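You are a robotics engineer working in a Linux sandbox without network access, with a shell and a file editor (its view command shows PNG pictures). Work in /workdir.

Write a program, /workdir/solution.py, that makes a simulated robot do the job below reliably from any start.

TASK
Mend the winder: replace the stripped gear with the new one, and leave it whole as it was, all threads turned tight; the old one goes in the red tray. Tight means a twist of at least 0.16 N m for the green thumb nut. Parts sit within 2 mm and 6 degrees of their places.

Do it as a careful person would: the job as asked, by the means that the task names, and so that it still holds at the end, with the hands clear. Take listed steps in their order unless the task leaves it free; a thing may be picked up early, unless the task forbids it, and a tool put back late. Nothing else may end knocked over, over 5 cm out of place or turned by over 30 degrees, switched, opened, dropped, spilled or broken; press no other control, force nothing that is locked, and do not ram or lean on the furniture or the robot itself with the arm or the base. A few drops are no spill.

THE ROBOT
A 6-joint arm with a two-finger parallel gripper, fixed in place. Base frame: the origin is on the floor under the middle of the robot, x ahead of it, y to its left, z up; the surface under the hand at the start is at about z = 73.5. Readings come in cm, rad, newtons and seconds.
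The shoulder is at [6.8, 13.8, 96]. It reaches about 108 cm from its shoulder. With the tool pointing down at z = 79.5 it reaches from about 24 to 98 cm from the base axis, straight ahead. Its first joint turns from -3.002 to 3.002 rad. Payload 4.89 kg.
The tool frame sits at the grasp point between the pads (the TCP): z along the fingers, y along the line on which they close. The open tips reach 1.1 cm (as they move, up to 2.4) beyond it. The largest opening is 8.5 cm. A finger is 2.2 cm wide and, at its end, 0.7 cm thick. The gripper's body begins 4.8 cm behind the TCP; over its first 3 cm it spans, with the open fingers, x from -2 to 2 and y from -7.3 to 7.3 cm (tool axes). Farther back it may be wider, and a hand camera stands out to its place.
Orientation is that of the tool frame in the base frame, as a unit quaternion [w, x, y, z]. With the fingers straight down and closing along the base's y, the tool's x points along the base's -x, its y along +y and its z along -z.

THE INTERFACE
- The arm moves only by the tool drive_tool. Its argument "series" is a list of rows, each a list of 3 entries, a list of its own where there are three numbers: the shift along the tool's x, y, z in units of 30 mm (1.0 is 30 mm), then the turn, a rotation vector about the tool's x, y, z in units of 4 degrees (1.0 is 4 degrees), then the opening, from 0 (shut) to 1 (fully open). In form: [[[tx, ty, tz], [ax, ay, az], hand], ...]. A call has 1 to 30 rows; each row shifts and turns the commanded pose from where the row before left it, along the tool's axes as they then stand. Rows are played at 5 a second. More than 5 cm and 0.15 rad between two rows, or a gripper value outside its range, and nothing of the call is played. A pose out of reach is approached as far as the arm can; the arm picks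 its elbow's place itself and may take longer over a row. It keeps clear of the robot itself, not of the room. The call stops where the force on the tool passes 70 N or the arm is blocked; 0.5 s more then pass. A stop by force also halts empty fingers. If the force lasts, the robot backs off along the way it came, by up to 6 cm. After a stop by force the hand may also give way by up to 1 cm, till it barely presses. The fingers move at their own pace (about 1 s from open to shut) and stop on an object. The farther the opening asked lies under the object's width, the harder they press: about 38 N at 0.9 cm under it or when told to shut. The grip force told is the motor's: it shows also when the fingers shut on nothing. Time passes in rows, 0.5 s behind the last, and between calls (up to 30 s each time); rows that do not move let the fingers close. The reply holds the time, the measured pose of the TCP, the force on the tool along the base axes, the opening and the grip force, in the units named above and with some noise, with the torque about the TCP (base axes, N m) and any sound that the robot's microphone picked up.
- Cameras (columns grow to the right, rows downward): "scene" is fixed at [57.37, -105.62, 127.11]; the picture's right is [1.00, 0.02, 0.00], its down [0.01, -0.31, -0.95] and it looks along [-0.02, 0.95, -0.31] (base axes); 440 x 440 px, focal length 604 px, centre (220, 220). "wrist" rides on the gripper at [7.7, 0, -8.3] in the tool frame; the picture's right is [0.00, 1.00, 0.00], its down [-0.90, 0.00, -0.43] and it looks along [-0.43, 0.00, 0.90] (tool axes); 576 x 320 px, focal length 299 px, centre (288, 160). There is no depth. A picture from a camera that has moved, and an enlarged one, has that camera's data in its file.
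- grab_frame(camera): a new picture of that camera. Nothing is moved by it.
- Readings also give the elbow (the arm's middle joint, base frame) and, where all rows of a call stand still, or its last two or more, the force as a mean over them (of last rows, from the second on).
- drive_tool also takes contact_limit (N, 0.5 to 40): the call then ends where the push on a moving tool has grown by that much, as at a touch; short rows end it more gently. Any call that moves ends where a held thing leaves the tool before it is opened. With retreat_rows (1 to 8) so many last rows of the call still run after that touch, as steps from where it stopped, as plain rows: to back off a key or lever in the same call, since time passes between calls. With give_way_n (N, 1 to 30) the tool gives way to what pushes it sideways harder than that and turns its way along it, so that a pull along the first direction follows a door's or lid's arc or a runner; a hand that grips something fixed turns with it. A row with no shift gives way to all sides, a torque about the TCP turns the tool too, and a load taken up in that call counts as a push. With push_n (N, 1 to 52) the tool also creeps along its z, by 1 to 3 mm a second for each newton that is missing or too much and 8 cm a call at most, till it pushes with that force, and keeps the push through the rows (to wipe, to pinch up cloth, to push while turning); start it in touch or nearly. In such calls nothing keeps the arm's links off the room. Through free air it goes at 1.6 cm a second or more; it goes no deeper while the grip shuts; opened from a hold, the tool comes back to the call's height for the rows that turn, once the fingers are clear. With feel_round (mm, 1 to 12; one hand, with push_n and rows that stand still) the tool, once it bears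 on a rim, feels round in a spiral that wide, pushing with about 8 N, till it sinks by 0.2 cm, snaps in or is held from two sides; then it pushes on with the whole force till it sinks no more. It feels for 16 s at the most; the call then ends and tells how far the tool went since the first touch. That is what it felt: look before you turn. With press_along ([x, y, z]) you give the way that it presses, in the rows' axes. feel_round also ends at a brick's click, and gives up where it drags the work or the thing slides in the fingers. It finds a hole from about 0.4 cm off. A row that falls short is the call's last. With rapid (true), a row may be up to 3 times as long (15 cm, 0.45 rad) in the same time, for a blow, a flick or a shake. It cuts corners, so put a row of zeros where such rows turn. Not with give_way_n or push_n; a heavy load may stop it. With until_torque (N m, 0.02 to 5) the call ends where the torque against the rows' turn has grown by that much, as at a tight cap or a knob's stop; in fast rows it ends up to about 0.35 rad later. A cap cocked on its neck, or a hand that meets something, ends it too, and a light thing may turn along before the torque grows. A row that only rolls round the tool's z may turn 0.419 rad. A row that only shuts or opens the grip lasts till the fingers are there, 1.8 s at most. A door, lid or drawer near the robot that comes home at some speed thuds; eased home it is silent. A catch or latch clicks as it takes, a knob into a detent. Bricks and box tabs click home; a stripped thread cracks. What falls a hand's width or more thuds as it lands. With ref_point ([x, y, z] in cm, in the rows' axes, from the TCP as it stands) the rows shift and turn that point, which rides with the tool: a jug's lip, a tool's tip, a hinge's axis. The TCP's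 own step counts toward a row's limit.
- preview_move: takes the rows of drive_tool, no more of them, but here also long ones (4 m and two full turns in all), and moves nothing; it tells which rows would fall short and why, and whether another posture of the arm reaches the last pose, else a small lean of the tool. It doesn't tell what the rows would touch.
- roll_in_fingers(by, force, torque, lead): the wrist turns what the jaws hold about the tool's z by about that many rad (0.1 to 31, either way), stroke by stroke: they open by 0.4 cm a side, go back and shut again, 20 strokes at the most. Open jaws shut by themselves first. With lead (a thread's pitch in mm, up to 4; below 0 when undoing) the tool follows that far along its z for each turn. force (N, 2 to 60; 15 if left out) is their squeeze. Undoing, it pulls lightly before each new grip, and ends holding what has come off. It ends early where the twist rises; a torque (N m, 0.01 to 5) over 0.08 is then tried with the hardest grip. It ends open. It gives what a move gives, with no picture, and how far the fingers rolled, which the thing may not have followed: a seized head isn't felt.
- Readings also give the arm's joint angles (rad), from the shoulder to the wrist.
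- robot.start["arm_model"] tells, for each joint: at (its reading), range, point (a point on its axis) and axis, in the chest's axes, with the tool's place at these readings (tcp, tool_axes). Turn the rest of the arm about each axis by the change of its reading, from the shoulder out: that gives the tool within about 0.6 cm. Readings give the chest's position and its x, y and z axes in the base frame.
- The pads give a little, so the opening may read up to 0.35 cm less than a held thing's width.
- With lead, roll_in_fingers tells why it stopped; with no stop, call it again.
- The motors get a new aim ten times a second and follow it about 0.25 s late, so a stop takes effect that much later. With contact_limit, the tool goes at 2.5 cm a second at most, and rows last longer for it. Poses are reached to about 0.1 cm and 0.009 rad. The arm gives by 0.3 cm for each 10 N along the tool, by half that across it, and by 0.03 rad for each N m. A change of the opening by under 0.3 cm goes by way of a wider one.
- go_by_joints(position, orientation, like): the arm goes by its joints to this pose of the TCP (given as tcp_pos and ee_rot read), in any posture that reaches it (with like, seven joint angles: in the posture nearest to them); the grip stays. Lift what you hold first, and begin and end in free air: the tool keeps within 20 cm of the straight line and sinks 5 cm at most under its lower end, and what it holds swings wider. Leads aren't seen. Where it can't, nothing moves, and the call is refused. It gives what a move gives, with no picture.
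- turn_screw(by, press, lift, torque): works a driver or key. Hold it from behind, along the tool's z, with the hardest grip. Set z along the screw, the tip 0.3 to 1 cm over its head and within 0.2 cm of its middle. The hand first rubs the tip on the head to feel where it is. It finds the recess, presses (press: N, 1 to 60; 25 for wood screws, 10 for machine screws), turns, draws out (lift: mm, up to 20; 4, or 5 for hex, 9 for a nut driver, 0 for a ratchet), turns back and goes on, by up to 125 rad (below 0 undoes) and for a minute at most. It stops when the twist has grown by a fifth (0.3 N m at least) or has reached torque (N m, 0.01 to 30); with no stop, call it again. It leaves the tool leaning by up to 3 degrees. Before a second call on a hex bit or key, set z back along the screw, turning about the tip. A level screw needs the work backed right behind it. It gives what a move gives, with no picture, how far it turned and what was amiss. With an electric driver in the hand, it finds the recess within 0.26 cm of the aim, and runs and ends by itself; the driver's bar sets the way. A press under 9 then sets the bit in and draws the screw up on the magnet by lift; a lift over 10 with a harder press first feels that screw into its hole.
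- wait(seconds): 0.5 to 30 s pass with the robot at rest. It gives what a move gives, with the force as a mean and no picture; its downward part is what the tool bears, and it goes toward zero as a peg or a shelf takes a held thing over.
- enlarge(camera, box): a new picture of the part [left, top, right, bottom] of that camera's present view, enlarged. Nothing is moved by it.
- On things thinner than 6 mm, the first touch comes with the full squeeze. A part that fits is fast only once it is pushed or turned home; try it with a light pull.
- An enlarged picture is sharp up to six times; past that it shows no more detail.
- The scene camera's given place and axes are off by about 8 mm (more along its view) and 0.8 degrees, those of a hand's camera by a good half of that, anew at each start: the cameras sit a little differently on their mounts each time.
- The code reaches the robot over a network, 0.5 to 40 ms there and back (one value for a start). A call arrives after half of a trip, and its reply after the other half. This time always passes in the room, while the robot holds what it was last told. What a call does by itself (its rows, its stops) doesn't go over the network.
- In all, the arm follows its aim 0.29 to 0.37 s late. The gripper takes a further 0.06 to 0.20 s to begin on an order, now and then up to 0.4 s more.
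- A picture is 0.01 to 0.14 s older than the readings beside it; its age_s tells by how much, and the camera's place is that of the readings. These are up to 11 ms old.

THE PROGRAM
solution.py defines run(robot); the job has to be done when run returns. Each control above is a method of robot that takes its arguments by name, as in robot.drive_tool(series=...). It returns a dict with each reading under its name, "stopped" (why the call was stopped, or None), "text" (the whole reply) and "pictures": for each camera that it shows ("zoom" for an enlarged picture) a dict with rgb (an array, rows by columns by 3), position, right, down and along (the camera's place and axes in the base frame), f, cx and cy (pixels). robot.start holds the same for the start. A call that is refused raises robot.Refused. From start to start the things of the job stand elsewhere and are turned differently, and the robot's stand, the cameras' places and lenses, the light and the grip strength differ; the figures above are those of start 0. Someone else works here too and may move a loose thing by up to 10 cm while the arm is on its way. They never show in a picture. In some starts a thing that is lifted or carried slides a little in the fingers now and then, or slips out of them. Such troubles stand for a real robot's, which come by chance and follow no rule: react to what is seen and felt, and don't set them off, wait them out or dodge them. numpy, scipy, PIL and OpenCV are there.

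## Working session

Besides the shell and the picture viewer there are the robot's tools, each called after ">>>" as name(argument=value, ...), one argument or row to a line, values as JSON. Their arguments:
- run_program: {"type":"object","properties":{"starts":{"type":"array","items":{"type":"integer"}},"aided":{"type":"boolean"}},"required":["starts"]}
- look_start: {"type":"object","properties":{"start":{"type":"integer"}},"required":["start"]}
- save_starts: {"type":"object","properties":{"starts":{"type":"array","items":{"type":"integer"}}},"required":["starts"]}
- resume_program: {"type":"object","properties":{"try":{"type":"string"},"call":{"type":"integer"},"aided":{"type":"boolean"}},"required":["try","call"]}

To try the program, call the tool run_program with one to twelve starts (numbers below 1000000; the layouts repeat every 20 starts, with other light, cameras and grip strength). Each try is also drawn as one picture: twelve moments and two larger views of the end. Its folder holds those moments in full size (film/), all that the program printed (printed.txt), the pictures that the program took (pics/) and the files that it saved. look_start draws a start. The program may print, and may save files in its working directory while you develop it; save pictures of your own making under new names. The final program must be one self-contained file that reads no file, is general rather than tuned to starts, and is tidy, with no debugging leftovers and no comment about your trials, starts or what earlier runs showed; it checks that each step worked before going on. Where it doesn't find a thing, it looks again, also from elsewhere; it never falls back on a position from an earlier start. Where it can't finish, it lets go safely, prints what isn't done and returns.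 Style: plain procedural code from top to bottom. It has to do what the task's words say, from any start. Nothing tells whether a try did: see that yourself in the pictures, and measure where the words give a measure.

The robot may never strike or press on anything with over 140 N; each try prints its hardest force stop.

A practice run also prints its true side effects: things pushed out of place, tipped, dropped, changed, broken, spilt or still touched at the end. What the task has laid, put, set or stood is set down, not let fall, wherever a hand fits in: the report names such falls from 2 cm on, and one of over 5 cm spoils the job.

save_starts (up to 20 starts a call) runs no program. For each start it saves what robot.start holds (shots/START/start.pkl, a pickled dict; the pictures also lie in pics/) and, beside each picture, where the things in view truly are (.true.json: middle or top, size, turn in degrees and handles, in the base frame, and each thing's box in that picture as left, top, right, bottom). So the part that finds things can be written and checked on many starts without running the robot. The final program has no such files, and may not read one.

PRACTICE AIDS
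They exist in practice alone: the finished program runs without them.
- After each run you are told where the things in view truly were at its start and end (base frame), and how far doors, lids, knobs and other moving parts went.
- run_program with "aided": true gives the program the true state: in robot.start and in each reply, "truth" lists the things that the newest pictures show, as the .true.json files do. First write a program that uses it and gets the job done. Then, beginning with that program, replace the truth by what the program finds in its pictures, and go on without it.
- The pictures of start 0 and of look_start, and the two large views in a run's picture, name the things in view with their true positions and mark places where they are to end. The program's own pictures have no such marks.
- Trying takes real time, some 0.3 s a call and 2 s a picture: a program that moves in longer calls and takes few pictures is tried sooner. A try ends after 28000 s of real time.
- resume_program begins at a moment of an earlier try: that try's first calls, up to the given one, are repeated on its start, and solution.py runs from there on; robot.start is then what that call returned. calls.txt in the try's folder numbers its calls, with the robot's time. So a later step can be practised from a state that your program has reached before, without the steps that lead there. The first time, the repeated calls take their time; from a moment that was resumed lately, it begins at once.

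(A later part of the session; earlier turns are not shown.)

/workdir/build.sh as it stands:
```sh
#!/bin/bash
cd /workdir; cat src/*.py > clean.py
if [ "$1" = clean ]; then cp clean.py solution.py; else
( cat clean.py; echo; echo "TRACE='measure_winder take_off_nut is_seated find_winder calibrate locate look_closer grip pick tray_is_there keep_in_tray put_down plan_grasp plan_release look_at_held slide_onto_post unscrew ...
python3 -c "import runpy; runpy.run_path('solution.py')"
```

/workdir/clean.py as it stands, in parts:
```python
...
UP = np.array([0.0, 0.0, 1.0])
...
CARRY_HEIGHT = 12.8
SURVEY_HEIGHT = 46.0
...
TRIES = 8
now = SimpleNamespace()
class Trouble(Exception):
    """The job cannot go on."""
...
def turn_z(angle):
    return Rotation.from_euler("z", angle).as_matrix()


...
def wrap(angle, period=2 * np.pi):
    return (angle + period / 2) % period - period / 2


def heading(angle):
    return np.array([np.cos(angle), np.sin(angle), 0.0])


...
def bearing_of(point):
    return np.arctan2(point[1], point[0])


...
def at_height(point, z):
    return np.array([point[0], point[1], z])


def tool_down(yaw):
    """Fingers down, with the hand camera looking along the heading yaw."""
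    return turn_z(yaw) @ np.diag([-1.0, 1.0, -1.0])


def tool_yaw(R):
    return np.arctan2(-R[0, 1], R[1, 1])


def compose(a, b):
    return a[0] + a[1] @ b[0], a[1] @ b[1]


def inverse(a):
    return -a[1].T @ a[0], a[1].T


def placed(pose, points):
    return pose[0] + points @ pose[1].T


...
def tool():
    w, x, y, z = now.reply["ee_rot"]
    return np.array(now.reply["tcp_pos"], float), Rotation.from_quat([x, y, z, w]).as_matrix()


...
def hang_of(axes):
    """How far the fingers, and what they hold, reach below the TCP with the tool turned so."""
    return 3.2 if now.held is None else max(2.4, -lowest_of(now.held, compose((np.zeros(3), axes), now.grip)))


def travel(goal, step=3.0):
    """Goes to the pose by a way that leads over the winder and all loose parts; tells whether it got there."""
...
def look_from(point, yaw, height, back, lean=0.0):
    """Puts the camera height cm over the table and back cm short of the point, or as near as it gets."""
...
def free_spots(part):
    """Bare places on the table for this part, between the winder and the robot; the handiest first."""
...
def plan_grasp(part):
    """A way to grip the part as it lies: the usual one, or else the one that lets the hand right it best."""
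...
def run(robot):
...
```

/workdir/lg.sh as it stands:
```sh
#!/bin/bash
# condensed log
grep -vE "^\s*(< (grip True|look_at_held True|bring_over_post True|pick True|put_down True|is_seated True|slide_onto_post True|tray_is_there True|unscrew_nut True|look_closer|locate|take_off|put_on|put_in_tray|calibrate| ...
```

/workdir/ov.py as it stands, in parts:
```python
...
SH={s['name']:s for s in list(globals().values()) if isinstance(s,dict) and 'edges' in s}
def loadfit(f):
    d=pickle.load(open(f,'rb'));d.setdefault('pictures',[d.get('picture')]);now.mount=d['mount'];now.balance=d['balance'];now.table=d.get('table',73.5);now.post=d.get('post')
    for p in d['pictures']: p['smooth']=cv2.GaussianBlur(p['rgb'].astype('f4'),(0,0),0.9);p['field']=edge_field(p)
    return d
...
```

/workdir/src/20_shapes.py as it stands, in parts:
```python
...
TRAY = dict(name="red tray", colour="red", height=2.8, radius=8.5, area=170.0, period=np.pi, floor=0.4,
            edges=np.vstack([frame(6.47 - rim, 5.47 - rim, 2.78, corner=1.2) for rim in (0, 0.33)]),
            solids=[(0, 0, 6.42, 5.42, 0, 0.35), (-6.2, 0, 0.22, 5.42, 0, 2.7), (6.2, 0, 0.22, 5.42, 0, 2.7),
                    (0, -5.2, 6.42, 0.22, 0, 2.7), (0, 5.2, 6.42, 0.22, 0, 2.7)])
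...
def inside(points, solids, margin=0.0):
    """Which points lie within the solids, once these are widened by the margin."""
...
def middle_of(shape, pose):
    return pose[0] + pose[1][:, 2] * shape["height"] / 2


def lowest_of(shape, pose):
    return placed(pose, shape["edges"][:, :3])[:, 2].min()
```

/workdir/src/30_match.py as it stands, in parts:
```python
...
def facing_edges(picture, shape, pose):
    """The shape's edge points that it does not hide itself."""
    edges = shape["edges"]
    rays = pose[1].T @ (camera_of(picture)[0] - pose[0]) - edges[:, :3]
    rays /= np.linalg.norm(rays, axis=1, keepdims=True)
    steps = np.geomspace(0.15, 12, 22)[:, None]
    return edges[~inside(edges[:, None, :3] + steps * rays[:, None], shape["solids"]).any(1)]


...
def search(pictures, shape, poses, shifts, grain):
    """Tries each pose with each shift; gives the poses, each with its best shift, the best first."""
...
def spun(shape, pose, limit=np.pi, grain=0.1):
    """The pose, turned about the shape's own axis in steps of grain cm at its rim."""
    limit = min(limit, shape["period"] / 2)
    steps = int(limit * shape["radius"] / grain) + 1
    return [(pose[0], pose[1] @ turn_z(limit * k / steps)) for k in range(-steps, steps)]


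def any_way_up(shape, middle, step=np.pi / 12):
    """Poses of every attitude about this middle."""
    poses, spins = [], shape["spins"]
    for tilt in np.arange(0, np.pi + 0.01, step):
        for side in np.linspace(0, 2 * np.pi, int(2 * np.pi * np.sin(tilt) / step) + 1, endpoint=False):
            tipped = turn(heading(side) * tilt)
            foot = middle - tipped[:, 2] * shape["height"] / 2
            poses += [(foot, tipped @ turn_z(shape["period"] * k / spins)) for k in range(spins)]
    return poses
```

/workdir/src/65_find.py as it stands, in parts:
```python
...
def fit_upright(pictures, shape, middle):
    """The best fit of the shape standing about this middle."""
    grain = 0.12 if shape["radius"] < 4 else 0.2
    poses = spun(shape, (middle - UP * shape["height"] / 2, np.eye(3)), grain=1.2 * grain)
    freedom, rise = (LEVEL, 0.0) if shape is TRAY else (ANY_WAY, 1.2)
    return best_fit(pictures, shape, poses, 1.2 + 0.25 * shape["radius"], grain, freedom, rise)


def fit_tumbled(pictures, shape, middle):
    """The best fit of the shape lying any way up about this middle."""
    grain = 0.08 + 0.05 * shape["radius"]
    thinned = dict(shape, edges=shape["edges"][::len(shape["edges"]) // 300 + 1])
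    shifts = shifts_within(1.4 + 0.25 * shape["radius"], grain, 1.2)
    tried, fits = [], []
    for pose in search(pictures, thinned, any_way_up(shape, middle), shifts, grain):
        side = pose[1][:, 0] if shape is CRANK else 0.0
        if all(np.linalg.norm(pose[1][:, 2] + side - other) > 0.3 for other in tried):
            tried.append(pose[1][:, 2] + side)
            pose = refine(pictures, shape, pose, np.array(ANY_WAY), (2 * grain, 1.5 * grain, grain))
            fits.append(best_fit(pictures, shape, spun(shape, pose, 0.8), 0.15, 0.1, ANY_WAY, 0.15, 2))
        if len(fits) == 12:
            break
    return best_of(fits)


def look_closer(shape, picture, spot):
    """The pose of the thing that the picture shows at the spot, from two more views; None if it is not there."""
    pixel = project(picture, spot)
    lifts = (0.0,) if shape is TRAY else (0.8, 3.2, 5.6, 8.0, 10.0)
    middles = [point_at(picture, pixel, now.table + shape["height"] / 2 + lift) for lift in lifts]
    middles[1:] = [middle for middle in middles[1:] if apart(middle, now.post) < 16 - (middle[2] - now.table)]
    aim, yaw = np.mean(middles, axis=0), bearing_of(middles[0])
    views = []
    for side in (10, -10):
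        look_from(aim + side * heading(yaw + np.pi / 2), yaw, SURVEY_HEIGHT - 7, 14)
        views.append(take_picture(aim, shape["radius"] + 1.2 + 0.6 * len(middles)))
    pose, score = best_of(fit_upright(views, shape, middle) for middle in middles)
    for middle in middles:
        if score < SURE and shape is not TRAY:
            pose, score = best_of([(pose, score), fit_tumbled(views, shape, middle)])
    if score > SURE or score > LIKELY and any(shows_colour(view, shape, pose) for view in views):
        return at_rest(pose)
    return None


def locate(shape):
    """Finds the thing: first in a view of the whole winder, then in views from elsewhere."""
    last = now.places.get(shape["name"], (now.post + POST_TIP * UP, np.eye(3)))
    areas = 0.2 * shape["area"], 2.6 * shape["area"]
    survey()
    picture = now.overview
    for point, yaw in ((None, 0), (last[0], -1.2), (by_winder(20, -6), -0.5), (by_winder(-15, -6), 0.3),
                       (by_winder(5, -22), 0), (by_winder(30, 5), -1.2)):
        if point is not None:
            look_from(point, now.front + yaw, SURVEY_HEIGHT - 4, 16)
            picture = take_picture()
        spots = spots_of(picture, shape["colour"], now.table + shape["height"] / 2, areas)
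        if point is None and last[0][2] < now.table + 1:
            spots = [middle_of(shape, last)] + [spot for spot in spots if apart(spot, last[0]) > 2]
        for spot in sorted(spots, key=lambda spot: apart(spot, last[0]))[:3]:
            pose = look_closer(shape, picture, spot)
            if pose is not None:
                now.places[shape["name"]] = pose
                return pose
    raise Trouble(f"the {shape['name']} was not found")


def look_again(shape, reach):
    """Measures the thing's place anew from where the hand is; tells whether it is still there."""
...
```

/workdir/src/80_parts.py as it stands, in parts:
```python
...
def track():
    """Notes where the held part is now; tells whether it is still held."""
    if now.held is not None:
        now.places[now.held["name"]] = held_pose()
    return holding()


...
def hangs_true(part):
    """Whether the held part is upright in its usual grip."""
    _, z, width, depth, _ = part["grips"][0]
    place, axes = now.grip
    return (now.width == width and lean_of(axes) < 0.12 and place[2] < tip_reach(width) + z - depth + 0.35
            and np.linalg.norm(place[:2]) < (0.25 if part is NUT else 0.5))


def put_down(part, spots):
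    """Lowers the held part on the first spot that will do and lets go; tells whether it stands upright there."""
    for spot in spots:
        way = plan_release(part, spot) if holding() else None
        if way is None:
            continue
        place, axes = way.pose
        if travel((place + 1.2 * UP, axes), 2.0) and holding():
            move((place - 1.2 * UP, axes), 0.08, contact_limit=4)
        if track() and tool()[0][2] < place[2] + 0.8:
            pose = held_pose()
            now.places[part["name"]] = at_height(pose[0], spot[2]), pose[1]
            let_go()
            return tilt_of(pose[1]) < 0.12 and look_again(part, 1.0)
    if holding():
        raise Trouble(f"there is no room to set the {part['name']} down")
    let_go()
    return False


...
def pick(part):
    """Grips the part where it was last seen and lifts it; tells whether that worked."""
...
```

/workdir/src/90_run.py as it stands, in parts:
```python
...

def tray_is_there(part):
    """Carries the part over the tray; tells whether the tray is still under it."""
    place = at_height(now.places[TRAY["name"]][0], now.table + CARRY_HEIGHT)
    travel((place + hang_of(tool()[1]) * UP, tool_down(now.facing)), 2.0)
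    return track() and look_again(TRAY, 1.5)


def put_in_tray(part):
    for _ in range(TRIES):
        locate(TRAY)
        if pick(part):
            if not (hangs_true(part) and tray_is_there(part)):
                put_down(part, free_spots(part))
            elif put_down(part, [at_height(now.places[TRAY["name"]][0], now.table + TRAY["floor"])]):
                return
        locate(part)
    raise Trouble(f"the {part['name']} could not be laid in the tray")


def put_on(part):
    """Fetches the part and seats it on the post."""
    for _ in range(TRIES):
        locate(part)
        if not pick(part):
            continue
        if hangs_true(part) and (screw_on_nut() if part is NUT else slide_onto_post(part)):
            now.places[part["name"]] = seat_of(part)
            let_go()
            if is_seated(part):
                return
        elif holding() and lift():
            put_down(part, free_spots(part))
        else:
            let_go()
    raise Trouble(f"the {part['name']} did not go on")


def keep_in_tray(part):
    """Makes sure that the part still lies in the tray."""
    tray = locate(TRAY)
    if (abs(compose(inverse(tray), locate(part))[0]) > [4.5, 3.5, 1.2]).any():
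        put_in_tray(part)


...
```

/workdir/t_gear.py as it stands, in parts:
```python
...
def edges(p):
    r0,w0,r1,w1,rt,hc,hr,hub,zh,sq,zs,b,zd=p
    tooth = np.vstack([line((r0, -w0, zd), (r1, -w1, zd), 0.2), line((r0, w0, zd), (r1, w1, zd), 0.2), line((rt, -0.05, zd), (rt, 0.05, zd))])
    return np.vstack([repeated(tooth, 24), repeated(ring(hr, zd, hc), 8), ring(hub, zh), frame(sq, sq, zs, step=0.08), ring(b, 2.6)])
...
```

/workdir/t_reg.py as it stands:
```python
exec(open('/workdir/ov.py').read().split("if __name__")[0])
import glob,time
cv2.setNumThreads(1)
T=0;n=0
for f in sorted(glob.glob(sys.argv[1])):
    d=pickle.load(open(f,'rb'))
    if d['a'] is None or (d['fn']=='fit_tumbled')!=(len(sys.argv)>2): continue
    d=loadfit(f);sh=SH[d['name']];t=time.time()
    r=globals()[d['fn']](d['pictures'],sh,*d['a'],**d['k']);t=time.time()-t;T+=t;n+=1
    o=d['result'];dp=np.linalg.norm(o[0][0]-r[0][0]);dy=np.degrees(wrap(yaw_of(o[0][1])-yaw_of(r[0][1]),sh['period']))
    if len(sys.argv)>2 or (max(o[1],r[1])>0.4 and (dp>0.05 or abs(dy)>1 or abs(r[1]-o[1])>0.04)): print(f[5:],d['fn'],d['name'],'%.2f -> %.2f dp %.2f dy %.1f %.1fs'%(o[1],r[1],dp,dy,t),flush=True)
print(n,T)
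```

```bash
cd /workdir && python3 - <<'E'
def sub(f,a,b):
    s=open(f).read(); assert s.count(a)==1,(f,a,s.count(a)); open(f,'w').write(s.replace(a,b))
sub('src/65_find.py','''    for side in (10, -10):
        look_from(aim + side * heading(yaw + np.pi / 2), yaw, SURVEY_HEIGHT - 7, 14)
''','''    for side, back in ((11, 18), (-11, 18), (0, 6)):
        look_from(aim + side * heading(yaw + np.pi / 2), yaw, SURVEY_HEIGHT - 7, back)
''')
sub('src/65_find.py','from two more views','from three more views')
sub('src/65_find.py','''    aim, yaw = np.mean(middles, axis=0), bearing_of(middles[0])
''','''    aim = np.mean(middles, axis=0)
    yaw = bearing_of(aim) + wrap(tool_yaw(picture["tool"][1]) - bearing_of(aim)) / 2
''')
sub('src/80_parts.py','''    """Lowers the held part on the first spot that will do and lets go; tells whether it stands upright there."""
    for spot in spots:
''','''    """Lowers the held part on the first spot that will do and lets go; tells whether it stands upright there.

    A touch too high means that something is in the way, unless the next spot is touched at the same height.
    """
    touch = np.inf
    for spot in spots:
''')
sub('src/80_parts.py','''        if track() and tool()[0][2] < place[2] + 0.8:
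''','''        before, touch = touch, tool()[0][2]
        if track() and (touch < place[2] + 0.8 or abs(touch - before) < 0.2):
''')
s=open('src/90_run.py').read()
a=s.index('def tray_is_there('); b=s.index('def put_on(')
s=s[:a]+'''def spots_in_tray(part):
    """Carries the part over the tray; gives the middle of the tray's floor if it is still there."""
    if not hangs_true(part):
        return []
    place = at_height(now.places[TRAY["name"]][0], now.table + CARRY_HEIGHT)
    travel((place + hang_of(tool()[1]) * UP, tool_down(now.facing)), 2.0)
    if not (track() and look_again(TRAY, 1.5)):
        return []
    return [at_height(now.places[TRAY["name"]][0], now.table + TRAY["floor"])]


def in_tray(part):
    middle = middle_of(part, now.places[part["name"]])
    return (abs(placed(inverse(now.places[TRAY["name"]]), middle)) < [4.5, 3.5, 2.6]).all()


def put_in_tray(part):
    """Lays the part in the tray; one that slips into it is set down anew, if the fingers can get at it."""
    for _ in range(TRIES):
        locate(TRAY)
        if in_tray(part) and plan_grasp(part) is None:
            return
        if pick(part) and put_down(part, spots_in_tray(part) + free_spots(part)) and in_tray(part):
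            return
        locate(part)
    raise Trouble(f"the {part['name']} could not be laid in the tray")


'''+s[b:]
s=s.replace('''    tray = locate(TRAY)
    if (abs(compose(inverse(tray), locate(part))[0]) > [4.5, 3.5, 1.2]).any():
        put_in_tray(part)
''','''    locate(TRAY)
    locate(part)
    if not in_tray(part):
        put_in_tray(part)
''')
open('src/90_run.py','w').write(s)
sub('src/65_find.py','''                now.places[shape["name"]] = pose
                return pose
''','''                now.places[shape["name"]] = pose
                return
''')
sub('build.sh','tray_is_there','spots_in_tray')
E
grep -n "locate(" src/*.py; ./build.sh; (python3 t_reg.py 'runs/016_start11/fit*.pkl' t > /tmp/r1 &  python3 t_reg.py 'runs/016_start8/fit05*.pkl' t > /tmp/r2; wait); cat /tmp/r1 /tmp/r2
```

```text
src/65_find.py:65:def locate(shape):
src/90_run.py:25:        locate(part)
src/90_run.py:48:        locate(TRAY)
src/90_run.py:53:        locate(part)
src/90_run.py:60:        locate(part)
src/90_run.py:77:    locate(TRAY)
src/90_run.py:78:    locate(part)
016_start11/fit027.pkl fit_tumbled new gear 0.53 -> 0.53 dp 0.01 dy 0.0 35.0s
016_start11/fit043.pkl fit_tumbled crank 0.48 -> 0.43 dp 4.59 dy -4.0 60.6s
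016_start11/fit046.pkl fit_tumbled crank 0.44 -> 0.43 dp 0.43 dy 0.2 56.5s
016_start11/fit048.pkl fit_tumbled crank 0.41 -> 0.43 dp 0.34 dy 175.4 76.1s
016_start11/fit056.pkl fit_tumbled thumb nut 0.57 -> 0.57 dp 0.00 dy 0.0 9.9s
016_start11/fit063.pkl fit_tumbled stripped gear 0.48 -> 0.48 dp 0.00 dy 0.0 33.7s
6 271.7974545955658
016_start8/fit052.pkl fit_tumbled thumb nut 0.61 -> 0.61 dp 0.00 dy 0.0 12.0s
016_start8/fit054.pkl fit_tumbled thumb nut 0.46 -> 0.44 dp 0.26 dy -7.7 14.4s
016_start8/fit056.pkl fit_tumbled thumb nut 0.39 -> 0.38 dp 0.06 dy -3.6 10.8s
016_start8/fit059.pkl fit_tumbled thumb nut 0.57 -> 0.57 dp 0.00 dy 0.0 9.9s
4 47.1197612285614
```

```bash
cd /workdir && python3 - <<'E'
exec(open('/workdir/ov.py').read().split("if __name__")[0])
import cProfile,pstats
cv2.setNumThreads(1)
d=loadfit('runs/016_start11/fit043.pkl');sh=SH[d['name']]
cProfile.run("fit_tumbled(d['pictures'],sh,*d['a'])",'/tmp/p');pstats.Stats('/tmp/p').sort_stats('tottime').print_stats(14)
E
```

```text
Mon Dec 21 19:48:38 2026    /tmp/p

         3042795 function calls (3042113 primitive calls) in 54.459 seconds

   Ordered by: internal time
   List reduced from 277 to 14 due to restriction <14>

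   ncalls  tottime  percall  cumtime  percall filename:lineno(function)
    16104   19.538    0.001   19.538    0.001 {matchTemplate}
    20305    5.882    0.000    6.647    0.000 <string>:251(inside)
    16416    4.781    0.000   15.792    0.001 <string>:313(facing_edges)
    67865    2.127    0.000    2.127    0.000 <string>:50(turn)
   178574    1.972    0.000    1.972    0.000 {method 'reduce' of 'numpy.ufunc' objects}
    41776    1.934    0.000    4.047    0.000 <string>:277(project)
    16104    1.669    0.000   50.114    0.003 <string>:372(shifted_agreements)
    16104    1.439    0.000    1.439    0.000 {method 'at' of 'numpy.ufunc' objects}
    16416    1.286    0.000    4.333    0.000 <string>:327(drawn)
    16416    1.184    0.000    5.000    0.000 <string>:299(in_sight)
    58140    1.007    0.000    1.007    0.000 <string>:110(placed)
    58482    0.889    0.000    3.401    0.000 <string>:271(camera_of)
```

```bash
cd /workdir && python3 - <<'E'
def sub(f,a,b):
    s=open(f).read(); assert s.count(a)==1,(f,a,s.count(a)); open(f,'w').write(s.replace(a,b))
sub('src/65_find.py','''    tried, fits = [], []
    for pose in search(pictures, thinned, any_way_up(shape, middle), shifts, grain):
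''','''    likely = search(pictures[-1:], thinned, any_way_up(shape, middle), shifts, grain)[:500]
    tried, fits = [], []
    for pose in search(pictures, thinned, [about(shape, middle, axes) for _, axes in likely], shifts, grain):
''')
sub('src/65_find.py','spun(shape, (middle - UP * shape["height"] / 2, np.eye(3)), grain=1.2 * grain)','spun(shape, about(shape, middle, np.eye(3)), grain=1.2 * grain)')
sub('src/30_match.py','''            foot = middle - tipped[:, 2] * shape["height"] / 2
            poses += [(foot, tipped @ turn_z(shape["period"] * k / spins)) for k in range(spins)]
''','''            poses += [about(shape, middle, tipped @ turn_z(shape["period"] * k / spins)) for k in range(spins)]
''')
sub('src/20_shapes.py','''def lowest_of(''','''def about(shape, middle, axes):
    """The shape's pose that has this middle and these axes."""
    return middle - axes[:, 2] * shape["height"] / 2, axes


def lowest_of(''')
sub('src/30_match.py','''    steps = np.geomspace(0.15, 12, 22)[:, None]
    return edges[~inside(edges[:, None, :3] + steps * rays[:, None], shape["solids"]).any(1)]
''','''    steps = 0.15 * 1.23 ** np.arange(22)[:, None]
    return edges[~inside(edges[:, None, :3] + steps * rays[:, None], shape["solids"]).any(1)]
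''')
E
./build.sh x/drop.py
```

```text
(no output)
```

>>> run_program(
  starts=[0,1,2,3],
  aided=true,
)

```text
start 0: the program ran to its end; ended at 1792 s after 851 calls; force stops 0; side effects: none; picture: runs/017_start0/film.png
truly, at the start (base frame, cm): new gear middle [73.4, -8.7, 74.8], turned -101.0 degrees; string drum middle [56.4, 2.7, 80.5], turned -45.0 degrees; hand crank middle [56.1, 3.0, 83.6], turned -45.0 degrees; green thumb nut middle [56.4, 2.7, 83.5], turned -45.0 degrees; stripped gear middle [56.4, 2.7, 77.8], turned -45.0 degrees; red tray top [47.9, 25.3, 73.9], turned -45.0 degrees; red tray middle [47.9, 25.3, 74.9], turned -45.0 degrees; winder leaflet middle [73.6, 26.3, 86.8], turned -49.0 degrees
truly, at the end (base frame, cm): new gear middle [56.4, 2.7, 77.8], turned -135.0 degrees; string drum middle [56.5, 2.7, 80.5], turned -45.0 degrees; hand crank middle [63.3, -1.0, 75.7], turned -129.0 degrees; green thumb nut middle [45.8, -2.8, 74.2], turned 165.0 degrees; stripped gear middle [47.9, 25.1, 75.2], turned 165.0 degrees; red tray top [47.9, 25.3, 73.9], turned -45.0 degrees; winder leaflet middle [73.6, 26.3, 86.8], turned -49.0 degrees; red tray middle [47.9, 25.3, 74.9], turned -45.0 degrees; wheelset middle [97.5, -25.7, 76.7], turned -45.0 degrees
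Stopped: the crank did not go on. Not done: put on the crank; screw the thumb nut tight; check the red tray.
mount [ 0.1  -0.18 -0.62] [0.08 0.62 0.1 ] post [56.43  2.67 73.53] real s 2212

start 1: the program ran to its end; ended at 1147 s after 441 calls; force stops 0; side effects: none; picture: runs/017_start1/film.png
truly, at the start (base frame, cm): new gear middle [84.7, -22.8, 74.8], turned -139.0 degrees; string drum middle [70.6, -11.5, 80.5], turned -45.0 degrees; hand crank middle [70.3, -11.2, 83.6], turned -45.0 degrees; green thumb nut middle [70.6, -11.5, 83.5], turned -45.0 degrees; stripped gear middle [70.6, -11.5, 77.8], turned -45.0 degrees; red tray top [62.1, 11.2, 73.9], turned -45.0 degrees
truly, at the end (base frame, cm): new gear middle [84.7, -22.8, 74.8], turned -139.0 degrees; string drum middle [70.6, -11.5, 80.5], turned -46.0 degrees; hand crank middle [59.6, -12.8, 74.9], turned -40.0 degrees; green thumb nut middle [61.7, -18.7, 74.2], turned -60.0 degrees; stripped gear middle [70.6, -11.4, 77.8], turned -46.0 degrees; red tray top [62.1, 11.2, 73.9], turned -45.0 degrees; winder leaflet middle [90.4, -2.5, 86.8], turned -46.0 degrees; red tray middle [62.1, 11.2, 74.9], turned -45.0 degrees
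Stopped: the crank could not be set aside. Not done: take off the crank; take off the drum; lay the stripped gear in the red tray; put on the new gear; put on the drum; put on the crank; screw the thumb nut tight; check the red tray.
mount [ 0.15 -0.23 -0.6 ] [0.02 0.5  0.02] post [ 70.58 -11.46  73.59] real s 1833

start 2: the program ran to its end; ended at 2442 s after 1258 calls; force stops 0; side effects: none; picture: runs/017_start2/film.png
truly, at the start (base frame, cm): new gear middle [100.6, -29.9, 74.8], turned 46.0 degrees; string drum middle [81.2, -0.8, 80.5], turned -45.0 degrees; hand crank middle [80.9, -0.6, 83.6], turned -45.0 degrees; green thumb nut middle [81.2, -0.8, 83.5], turned -45.0 degrees; stripped gear middle [81.2, -0.8, 77.8], turned -45.0 degrees; red tray top [72.7, 21.8, 73.9], turned -45.0 degrees; red tray middle [72.7, 21.8, 74.9], turned -45.0 degrees
truly, at the end (base frame, cm): new gear middle [81.2, -0.8, 77.8], turned -47.0 degrees; string drum middle [81.2, -0.8, 80.5], turned -137.0 degrees; hand crank middle [79.4, -13.7, 74.9], turned -34.0 degrees; green thumb nut middle [77.3, -13.0, 74.2], turned -135.0 degrees; stripped gear middle [72.7, 21.7, 75.2], turned 150.0 degrees; red tray top [72.7, 21.8, 73.9], turned -45.0 degrees
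Stopped: the fingers cannot get at the crank. Not done: put on the crank; screw the thumb nut tight; check the red tray.
mount [-0.04  0.05  0.55] [-0.52 -0.41  0.06] post [81.17 -0.88 73.47] real s 3678

start 3: the program ran to its end; ended at 929 s after 574 calls; force stops 0; side effects: none; picture: runs/017_start3/film.png
truly, at the start (base frame, cm): new gear middle [85.4, -18.8, 74.8], turned 178.0 degrees; string drum middle [63.5, -4.4, 80.5], turned -45.0 degrees; hand crank middle [63.2, -4.1, 83.6], turned -45.0 degrees; green thumb nut middle [63.5, -4.4, 83.5], turned -45.0 degrees; stripped gear middle [63.5, -4.4, 77.8], turned -45.0 degrees; red tray top [55.0, 18.2, 73.9], turned -45.0 degrees; winder leaflet middle [81.8, 18.7, 86.8], turned -50.0 degrees; red tray middle [55.0, 18.2, 74.9], turned -45.0 degrees
truly, at the end (base frame, cm): new gear middle [85.4, -18.8, 74.8], turned 178.0 degrees; string drum middle [63.5, -4.4, 80.5], turned -46.0 degrees; hand crank middle [54.2, -11.3, 75.7], turned 20.0 degrees; green thumb nut middle [55.7, -13.6, 74.2], turned -50.0 degrees; stripped gear middle [63.5, -4.4, 77.8], turned -45.0 degrees; red tray top [55.0, 18.2, 73.9], turned -45.0 degrees; wheelset middle [104.6, -32.7, 76.7], turned -45.0 degrees; rack cross middle [90.4, -49.6, 74.7], turned -37.0 degrees; wheelset middle [110.8, -39.0, 76.7], turned -45.0 degrees
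Stopped: the crank could not be set aside. Not done: take off the crank; take off the drum; lay the stripped gear in the red tray; put on the new gear; put on the drum; put on the crank; screw the thumb nut tight; check the red tray.
mount [-0.07  0.05  0.38] [ 0.17 -0.33 -0.65] post [63.5  -4.39 73.56] real s 1523
```

```bash
cd /workdir; grep "< calibrate" runs/017*/log.txt; ./lg.sh runs/017_start1 | cut -c1-160 | head -90
```

```text
runs/017_start0/log.txt:  < calibrate <[56.43  2.67 73.53] y-45.1 t0.0>
runs/017_start1/log.txt:  < calibrate <[ 70.58 -11.46  73.59] y-45.0 t0.0>
runs/017_start2/log.txt:  < calibrate <[81.17 -0.88 73.47] y-45.0 t0.0>
runs/017_start3/log.txt:  < calibrate <[63.5  -4.39 73.56] y-45.0 t0.0>
> measure_winder () t=0.0 call=0
 fit017 crank <[ 70.63 -11.46 81.83] y-45.3 t0.7> score 0.60 3.9s TRUE [70.3, -11.2, 83.6] foot 81.9 y-45.0 t0
> take_off (thumb nut) t=44.4 call=33
 > pick (thumb nut) t=50.6 call=36
 < plan_grasp way <[ 70.58 -11.46 85.59] y-165.3 t180.0> lean 0 cost 0.00 w 2.6
 > unscrew_nut () t=66.7 call=47
 !!#48 green thumb nut MOVED [ 70.6 -11.5 83.5] -> [ 70.6 -11.5 83.8] yaw -45->-114 tilt 0 0
 #48 roll [70.59, -11.43, 85.89] F [-0.18, 0.13, -0.11] open 3.87 0.1 ['fingers rolled: -11.362', 'strokes: 6']
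 !!#49 green thumb nut MOVED [ 70.6 -11.5 83.8] -> [ 70.6 -11.5 84. ] yaw -114->-114 tilt 0 0
 #49 roll [70.57, -11.45, 86.22] F [0.01, 0.13, 0.03] open 3.87 0.0 ['fingers rolled: -12.566', 'strokes: 5']
 !!#50 green thumb nut MOVED [ 70.6 -11.5 84. ] -> [ 70.6 -11.5 84.3] yaw -114->-114 tilt 0 0
 #50 roll [70.64, -11.43, 86.5] F [-0.2, -0.06, 0.19] open 3.87 0.1 ['fingers rolled: -12.566', 'strokes: 5']
 #51 roll [70.55, -11.39, 87.05] F [0.3, -0.1, -0.1] open 2.63 51.0 ['fingers rolled: -3.142', 'strokes: 2', 'stopped: it has come off its thread and is still h
 fit018 thumb nut <[ 70.51 -11.43 86.28] y66.5 t1.4> score 0.81 0.3s TRUE [70.5, -11.4, 86.9] foot 86.1 y66.0 t2
 !!#54 green thumb nut in hand [ 0.04 -0.03 2.28] -> [0.06 0.01 2.28] yaw -58->-58 tilt 2 10
 *** DROP thumb nut at u -4.0 v 0.0
 !!#55 green thumb nut MOVED [0.06 0.01 2.28] -> [ 71.9 -26.6 74.2] yaw -58->-69 tilt 10 180
 > put_down (thumb nut ([ 62.45 -19.59 73.59] [ 57.15 -14.29 73.59] [ 67.75 -24.9 73.59] [58.56 -4.39 73.59])) t=289.6 call=58
 < put_down False
 > locate (thumb nut) t=293.9 call=61
 fit019 upright thumb nut <[ 71.95 -26.6 73.11] y-8.2 t0.1> score 0.58 0.6s TRUE [71.9, -26.6, 74.2] foot 73.5 y-69.0 t180
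 fit020 tumbled thumb nut <[ 71.95 -26.61 74.92] y-8.3 t178.4> score 0.81 16.0s TRUE [71.9, -26.6, 74.2] foot 73.5 y-69.0 t180
 > pick (thumb nut) t=307.2 call=75
 < plan_grasp way <[ 72.44 -26.25 76.36] y-143.2 t151.5> lean 28 cost 7.68 w 2.6
 fit021 thumb nut <[ 71.99 -26.57 74.92] y-8.8 t178.4> score 0.82 0.3s TRUE [71.9, -26.6, 74.2] foot 73.5 y-69.0 t180
 > put_down (thumb nut ([ 62.45 -19.59 73.59] [ 57.15 -14.29 73.59] [58.92 -4.04 73.59] [53.26 -8.28 73.59])) t=352.3 call=91
 < plan_release way <[ 60.53 -20.09 76.48] y-165.5 t131.9> lean 48 cost 18.59 w 
 !!#93 green thumb nut in hand [-0.44 -0.01 2.16] -> [-0.52 0.03 2.18] yaw -105->-93 tilt 180 104
 #95 {'cl': 4} [60.49, -19.94, 76.0] F [0.2, 0.1, 0.9] open 2.56 49.4 [TOUCH26]
 < put_down False
 > locate (thumb nut) t=376.6 call=98
 fit022 upright thumb nut <[ 62.21 -19.4 74.09] y-10.4 t3.3> score 0.19 0.7s TRUE [62.1, -19.5, 74.8] foot 73.2 y-75.0 t90
 fit023 tumbled thumb nut <[ 61.37 -19.71 74.76] y100.5 t89.0> score 0.66 20.3s TRUE [62.1, -19.5, 74.8] foot 73.2 y-75.0 t90
 > pick (thumb nut) t=390.0 call=112
 < plan_grasp way <[ 63.2 -19.24 76.56] y-166.0 t151.0> lean 29 cost 1.64 w 2.6
 fit024 thumb nut <[ 61.4 -19.38 74.76] y101.2 t89.0> score 0.34 0.2s TRUE [62.1, -19.5, 74.8] foot 73.2 y-75.0 t90
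 < grip False
 < pick False
 > locate (thumb nut) t=422.4 call=121
 fit025 upright thumb nut <[ 62. -19.37 74.26] y-2.5 t4.2> score 0.20 0.6s TRUE [62.1, -19.5, 74.8] foot 73.2 y-75.0 t90
 fit026 tumbled thumb nut <[ 61.38 -19.71 74.76] y100.4 t89.0> score 0.66 10.6s TRUE [62.1, -19.5, 74.8] foot 73.2 y-75.0 t90
 > pick (thumb nut) t=435.1 call=135
 < plan_grasp way <[ 63.21 -19.25 76.56] y-166.1 t151.0> lean 29 cost 1.64 w 2.6
 fit027 thumb nut <[ 61.38 -19.26 74.76] y102.8 t89.0> score 0.35 0.2s TRUE [62.1, -19.5, 74.8] foot 73.2 y-75.0 t90
 < grip False
 < pick False
 > locate (thumb nut) t=462.4 call=144
 fit028 upright thumb nut <[ 62.37 -19.46 73.71] y4.1 t0.7> score 0.19 0.4s TRUE [62.1, -19.5, 74.8] foot 73.2 y-75.0 t90
 fit029 tumbled thumb nut <[ 61.37 -19.7 74.77] y100.8 t89.1> score 0.63 13.8s TRUE [62.1, -19.5, 74.8] foot 73.2 y-75.0 t90
 > pick (thumb nut) t=474.9 call=158
 < plan_grasp way <[ 63.2 -19.22 76.57] y-166.0 t150.9> lean 29 cost 1.65 w 2.6
 fit030 thumb nut <[ 61.39 -19.38 74.77] y101.5 t89.1> score 0.47 0.3s TRUE [62.1, -19.5, 74.8] foot 73.2 y-75.0 t90
 !!#170 green thumb nut MOVED [ 62.1 -19.5 74.8] -> [ 62. -19.2 74.8] yaw -75->-75 tilt 90 90
 > put_down (thumb nut ([ 68.1 -24.55 73.59] [ 56.79 -12.52 73.59] [58.56 -4.39 73.59] [ 72.7 -29.85 73.59])) t=514.8 call=172
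 < plan_release way <[ 66.72 -24.92 76.43] y-164.8 t131.9> lean 48 cost 2.87 w 
 !!#174 green thumb nut in hand [ 0.24 -0.02 2.1 ] -> [ 0.24 -0. 2.19] yaw -90->-74 tilt 90 13
 #176 {'cl': 4} [66.72, -24.95, 76.03] F [0.2, 0.5, 0.4] open 2.52 49.5 [TOUCH25]
 < put_down False
 > locate (thumb nut) t=538.3 call=179
 fit031 upright thumb nut <[ 67.85 -24.6 73.4 ] y1.0 t1.1> score 0.87 0.4s TRUE [67.9, -24.6, 74.2] foot 73.5 y-59.0 t0
 > pick (thumb nut) t=551.2 call=193
 < plan_grasp way <[ 67.85 -24.6 76.29] y-164.0 t180.0> lean 0 cost 0.00 w 2.6
 fit032 thumb nut <[ 67.83 -24.61 73.59] y0.7 t0.0> score 0.81 0.2s TRUE [67.9, -24.6, 74.2] foot 73.5 y-59.0 t0
 fit033 thumb nut <[ 67.7 -24.81 86.18] y0.5 t0.6> score 0.83 0.3s TRUE [67.7, -24.8, 86.9] foot 86.2 y-59.0 t0
 > put_down (thumb nut ([ 61.74 -18.89 73.59] [ 56.79 -13.23 73.59] [58.56 -4.39 73.59] [52.2 -7.92 73.59])) t=582.3 call=211
 < plan_release way <[ 61.69 -18.9 76.34] y-164.9 t179.4> lean 1 cost 0.00 w 
 #215 {'cl': 4} [61.63, -18.71, 76.27] F [0.0, 0.1, 0.1] open 2.53 49.5 [TOUCH17]
 fit034 thumb nut <[ 61.66 -18.74 73.59] y0.2 t0.3> score 0.89 0.3s TRUE [61.7, -18.7, 74.2] foot 73.5 y-60.0 t0
> take_off (crank) t=602.9 call=219
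 > pick (crank) t=608.5 call=224
 < plan_grasp way <[ 70.58 -11.46 84.53] y134.7 t180.0> lean 0 cost 0.03 w 3.0
 fit035 crank <[ 70.51 -11.51 86.15] y-45.1 t0.4> score 0.80 1.1s TRUE [70.2, -11.2, 87.9] foot 86.2 y-45.0 t0
 !!#242 hand crank in hand [0.26 0. 1. ] -> [0.28 0.04 1.03] yaw 0->0 tilt 0 5
 *** DROP crank at u -2.3 v -3.5
 !!#243 hand crank MOVED [0.28 0.04 1.03] -> [ 59.6 -12.8 74.9] yaw 0->-40 tilt 5 90
 #243 {} [66.61, -12.47, 89.25] F [0.06, 0.22, -0.31] open 4.01 0.0 ['heard: thud']
 > put_down (crank ([ 70.58 -27.73 73.59] [52.91 -8.63 73.59] [55.38 -1.21 73.59] [ 75.53 -32.68 73.59])) t=642.2 call=246
 < put_down False
 > locate (crank) t=646.4 call=249
 fit036 upright crank <[ 60.97 -11.98 74.39] y-43.4 t2.6> score 0.33 2.9s TRUE [59.6, -12.8, 74.9] foot 72.7 y-40.0 t90
 fit037 upright crank <[ 60.45 -12.16 75.64] y-46.8 t1.2> score 0.29 3.5s TRUE [59.6, -12.8, 74.9] foot 72.7 y-40.0 t90
 fit038 tumbled crank <[58.53 -9.52 74.7 ] y-28.1 t101.2> score 0.61 52.5s TRUE [59.6, -12.8, 74.9] foot 72.7 y-40.0 t90
 fit039 tumbled crank <[57.68 -9.14 75.82] y-29.5 t102.0> score 0.55 64.8s TRUE [59.6, -12.8, 74.9] foot 72.7 y-40.0 t90
 > pick (crank) t=660.3 call=263
 < plan_grasp way <[ 52.76 -10.37 79.05] y-125.0 t138.6> lean 41 cost 2.05 w 1.35
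 fit040 crank <[58.39 -9.98 74.7 ] y-25.4 t101.2> score 0.13 0.3s TRUE [59.6, -12.8, 74.9] foot 72.7 y-40.0 t90
 < grip False
 < pick False
 > locate (crank) t=707.8 call=272
 fit041 upright crank <[ 60.96 -11.94 74.39] y-43.6 t3.0> score 0.34 4.0s TRUE [59.6, -12.8, 74.9] foot 72.7 y-40.0 t90
```

```bash
cd /workdir && python3 ov.py 3 1.0 runs/017_start1/fit038.pkl runs/017_start1/fit040.pkl runs/017_start1/fit024.pkl runs/017_start1/fit030.pkl runs/017_start1/fit023.pkl; for s in 0 2 3; do echo == $s; ./lg.sh runs/017_start$s | grep -vE "upright|roll|TOUCH|locate|> pick|False" | cut -c1-150 | sed -n '/DROP crank/,$p' | head -34; done
```

```text
== 0
 *** DROP crank at u 9.9 v 1.8
 !!#620 hand crank MOVED [ 0.39 -0.05 0.85] -> [63.3 -1. 75.7] yaw 0->-129 tilt 6 175
 > slide_onto_post (crank) t=1398.9 call=623
 < plan_grasp way <[66.29 2.95 80.38] y-158.2 t175.9> lean 4 cost 0.41 w 1.35
 fit107 crank <[63.39 -1.32 76.06] y-126.8 t4.1> score 0.75 0.4s TRUE [63.3, -1.0, 75.7] foot 73.5 y-129.0 t175
 < plan_grasp way <[66.66 2.96 80.26] y-159.2 t174.6> lean 5 cost 0.42 w 1.35
 fit112 crank <[63.15 -1.3 76.52] y-129.1 t5.4> score 0.85 0.3s TRUE [63.3, -1.0, 75.7] foot 73.5 y-129.0 t175
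 < plan_grasp way <[66.66 2.95 80.3 ] y-159.2 t174.5> lean 5 cost 0.42 w 1.35
 fit117 crank <[63.14 -1.28 76.56] y-129.1 t5.5> score 0.86 0.3s TRUE [63.3, -1.0, 75.7] foot 73.5 y-129.0 t175
 < plan_grasp way <[66.64 2.95 80.31] y-159.2 t174.6> lean 5 cost 0.42 w 1.35
 fit122 crank <[63.13 -1.26 76.57] y-129.1 t5.4> score 0.87 0.3s TRUE [63.3, -1.0, 75.7] foot 73.5 y-129.0 t175
 < plan_grasp way <[66.66 2.94 80.31] y-159.2 t174.4> lean 6 cost 0.42 w 1.35
 fit127 crank <[63.15 -1.29 76.58] y-129.1 t5.6> score 0.87 0.3s TRUE [63.3, -1.0, 75.7] foot 73.5 y-129.0 t175
 < plan_grasp way <[66.65 2.97 80.27] y-159.2 t174.6> lean 5 cost 0.42 w 1.35
 fit132 crank <[63.15 -1.28 76.52] y-129.1 t5.4> score 0.86 0.2s TRUE [63.3, -1.0, 75.7] foot 73.5 y-129.0 t175
 < plan_grasp way <[66.65 2.97 80.27] y-159.2 t174.9> lean 5 cost 0.42 w 1.35
 fit137 crank <[63.14 -1.28 76.5 ] y-129.0 t5.1> score 0.88 0.2s TRUE [63.3, -1.0, 75.7] foot 73.5 y-129.0 t175
> give_up () t=1788.3 call=848
< give_up None
== 2
 *** DROP crank at u 6.1 v -3.8
 !!#980 hand crank MOVED [0.38 0.01 0.86] -> [ 79.4 -13.7 74.9] yaw 1->-34 tilt 5 90
 !!#980 green thumb nut MOVED [ 77.4 -12.5 74.2] -> [ 77.3 -13. 74.2] yaw -135->-135 tilt 0 0
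 > slide_onto_post (crank) t=1860.5 call=983
 fit107 tumbled crank <[82.36 -9.92 75.28] y123.7 t74.6> score 0.55 39.2s TRUE [79.4, -13.7, 74.9] foot 72.7 y-34.0 t90
 fit108 tumbled crank <[82.74 -9.43 75.34] y145.9 t116.0> score 0.59 37.3s TRUE [79.4, -13.7, 74.9] foot 72.7 y-34.0 t90
 fit110 tumbled crank <[105.19 9.22 76.11] y-11.8 t73.7> score 0.32 58.0s TRUE [79.4, -13.7, 74.9] foot 72.7 y-34.0 t90
 fit113 tumbled crank <[ 79.23 -11.49 74.61] y144.6 t88.6> score 0.54 42.7s TRUE [79.4, -13.7, 74.9] foot 72.7 y-34.0 t90
 fit114 tumbled crank <[ 78.62 -10.85 78.08] y142.5 t96.2> score 0.54 41.7s TRUE [79.4, -13.7, 74.9] foot 72.7 y-34.0 t90
 < plan_grasp way <[ 84.61 -11.11 77.89] y-124.3 t143.8> lean 36 cost 1.97 w 1.35
 fit115 crank <[ 78.87 -10.58 78.08] y143.3 t96.2> score 0.41 0.5s TRUE [79.4, -13.7, 74.9] foot 72.7 y-34.0 t90
 fit118 tumbled crank <[ 82.41 -10.04 75.42] y122.7 t75.0> score 0.53 64.3s TRUE [79.4, -13.7, 74.9] foot 72.7 y-34.0 t90
 fit119 tumbled crank <[ 82.44 -10.09 75.23] y145.8 t68.6> score 0.55 62.2s TRUE [79.4, -13.7, 74.9] foot 72.7 y-34.0 t90
 fit121 tumbled crank <[107.72 14.28 75.59] y-171.0 t119.2> score 0.32 67.8s TRUE [79.4, -13.7, 74.9] foot 72.7 y-34.0 t90
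 fit123 tumbled crank <[69.05 61.15 72.31] y-126.1 t70.6> score 0.03 51.8s TRUE [79.4, -13.7, 74.9] foot 72.7 y-34.0 t90
 fit126 tumbled crank <[ 79.28 -11.42 75.9 ] y144.8 t92.6> score 0.54 57.2s TRUE [79.4, -13.7, 74.9] foot 72.7 y-34.0 t90
 fit127 tumbled crank <[ 79.67 -11.77 76.77] y-38.4 t96.2> score 0.53 66.1s TRUE [79.4, -13.7, 74.9] foot 72.7 y-34.0 t90
 fit129 tumbled crank <[104.22 11.39 75.7 ] y164.9 t63.9> score 0.31 72.4s TRUE [79.4, -13.7, 74.9] foot 72.7 y-34.0 t90
 fit131 tumbled crank <[107.32 11.77 75.72] y-15.4 t111.5> score 0.43 60.6s TRUE [79.4, -13.7, 74.9] foot 72.7 y-34.0 t90
 fit134 tumbled crank <[ 82.78 -10.05 74.55] y-36.7 t74.0> score 0.63 37.1s TRUE [79.4, -13.7, 74.9] foot 72.7 y-34.0 t90
 < plan_grasp way <[80.91 -6.07 79.69] y-128.4 t161.8> lean 18 cost 1.89 w 1.35
 fit135 crank <[ 83.19 -10.36 74.55] y-38.3 t74.0> score 0.75 0.2s TRUE [79.4, -13.7, 74.9] foot 72.7 y-34.0 t90
 fit138 tumbled crank <[82.91 -9.3 75.33] y146.4 t107.2> score 0.56 35.3s TRUE [79.4, -13.7, 74.9] foot 72.7 y-34.0 t90
 fit139 tumbled crank <[82.52 -9.08 75.78] y145.6 t107.1> score 0.55 37.3s TRUE [79.4, -13.7, 74.9] foot 72.7 y-34.0 t90
 fit141 tumbled crank <[106.4 8.93 72.38] y-8.5 t54.8> score 0.37 44.7s TRUE [79.4, -13.7, 74.9] foot 72.7 y-34.0 t90
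 fit144 tumbled crank <[ 80.25 -12.18 73.84] y146.4 t86.2> score 0.55 42.9s TRUE [79.4, -13.7, 74.9] foot 72.7 y-34.0 t90
 fit145 tumbled crank <[ 79.9 -11.87 76.77] y-38.9 t96.7> score 0.51 37.6s TRUE [79.4, -13.7, 74.9] foot 72.7 y-34.0 t90
 < plan_grasp None
> give_up () t=2408.7 call=1255
< give_up None
== 3
 *** DROP crank at u -2.1 v -2.9
 !!#84 hand crank MOVED [0.45 0.05 0.91] -> [ 54.2 -11.3 75.7] yaw -0->20 tilt 5 45
 !!#84 green thumb nut MOVED [ 55.4 -12.4 74.2] -> [ 55.7 -13.6 74.2] yaw -45->-50 tilt 0 0
 > put_down (crank ([ 64. -21.37 73.56] [46.54 -2.77 73.56] [48.42 6.04 73.56] [ 69.25 -26.03 73.56])) t=343.0 call=87
 fit023 tumbled crank <[ 54.07 -10.74 75.53] y-151.0 t95.9> score 0.43 52.7s TRUE [54.2, -11.3, 75.7] foot 72.9 y20.0 t45
 fit024 tumbled crank <[ 54.05 -10.75 75.63] y-151.8 t96.8> score 0.44 49.1s TRUE [54.2, -11.3, 75.7] foot 72.9 y20.0 t45
 fit026 tumbled crank <[85.71 6.84 74.11] y-51.3 t81.3> score 0.34 42.8s TRUE [54.2, -11.3, 75.7] foot 72.9 y20.0 t45
 fit028 tumbled crank <[106.35 -33.38 75.05] y14.4 t118.6> score 0.62 49.6s TRUE [54.2, -11.3, 75.7] foot 72.9 y20.0 t45
 < plan_grasp way <[100.35 -31.81 78.78] y134.0 t136.3> lean 44 cost 2.74 w 1.35
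 fit029 crank <[106.17 -33.03 75.05] y17.8 t118.6> score 0.10 0.3s TRUE [54.2, -11.3, 75.7] foot 72.9 y20.0 t45
 fit031 tumbled crank <[106.2 -33.34 75.32] y15.3 t117.9> score 0.61 57.7s TRUE [54.2, -11.3, 75.7] foot 72.9 y20.0 t45
 < plan_grasp way <[100.17 -31.85 79.03] y132.7 t137.0> lean 43 cost 2.71 w 1.35
 fit032 crank <[106.71 -33.79 75.32] y17.3 t117.9> score 0.16 0.7s TRUE [54.2, -11.3, 75.7] foot 72.9 y20.0 t45
 fit034 tumbled crank <[105.21 -32.84 75.57] y14.9 t60.5> score 0.62 68.5s TRUE [54.2, -11.3, 75.7] foot 72.9 y20.0 t45
 < plan_grasp way <[101.69 -35.22 81.7 ] y135.3 t142.1> lean 38 cost 3.60 w 1.35
 fit035 crank <[105.45 -32.66 75.57] y18.4 t60.5> score 0.17 0.6s TRUE [54.2, -11.3, 75.7] foot 72.9 y20.0 t45
 fit037 tumbled crank <[106.27 -33.31 75.21] y13.6 t118.7> score 0.64 73.1s TRUE [54.2, -11.3, 75.7] foot 72.9 y20.0 t45
 < plan_grasp way <[100.32 -31.66 78.98] y134.4 t136.1> lean 44 cost 2.75 w 1.35
 fit038 crank <[106.73 -33.41 75.21] y13.0 t118.7> score 0.10 0.5s TRUE [54.2, -11.3, 75.7] foot 72.9 y20.0 t45
 fit040 tumbled crank <[106.63 -33.24 74.87] y14.3 t118.8> score 0.62 54.4s TRUE [54.2, -11.3, 75.7] foot 72.9 y20.0 t45
 < plan_grasp way <[100.66 -31.66 78.64] y135.6 t136.0> lean 44 cost 2.75 w 1.35
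 fit041 crank <[106.29 -33.14 74.87] y17.7 t118.8> score 0.08 0.2s TRUE [54.2, -11.3, 75.7] foot 72.9 y20.0 t45
 fit043 tumbled crank <[105.19 -32.8 75.59] y16.1 t61.5> score 0.63 47.4s TRUE [54.2, -11.3, 75.7] foot 72.9 y20.0 t45
 < plan_grasp way <[101.67 -35.32 81.66] y134.8 t142.1> lean 38 cost 3.63 w 1.35
 fit044 crank <[105.37 -33.13 75.59] y15.8 t61.5> score 0.13 0.2s TRUE [54.2, -11.3, 75.7] foot 72.9 y20.0 t45
 fit046 tumbled crank <[106.31 -33.29 75.2 ] y15.7 t118.6> score 0.62 74.0s TRUE [54.2, -11.3, 75.7] foot 72.9 y20.0 t45
 < plan_grasp way <[100.27 -31.86 78.91] y135.1 t136.2> lean 44 cost 2.74 w 1.35
 fit047 crank <[106.76 -33.49 75.2 ] y19.9 t118.6> score 0.11 0.3s TRUE [54.2, -11.3, 75.7] foot 72.9 y20.0 t45
 fit049 tumbled crank <[106.4 -33.27 75.14] y13.3 t118.7> score 0.63 54.3s TRUE [54.2, -11.3, 75.7] foot 72.9 y20.0 t45
> give_up () t=895.6 call=571
< give_up None
```

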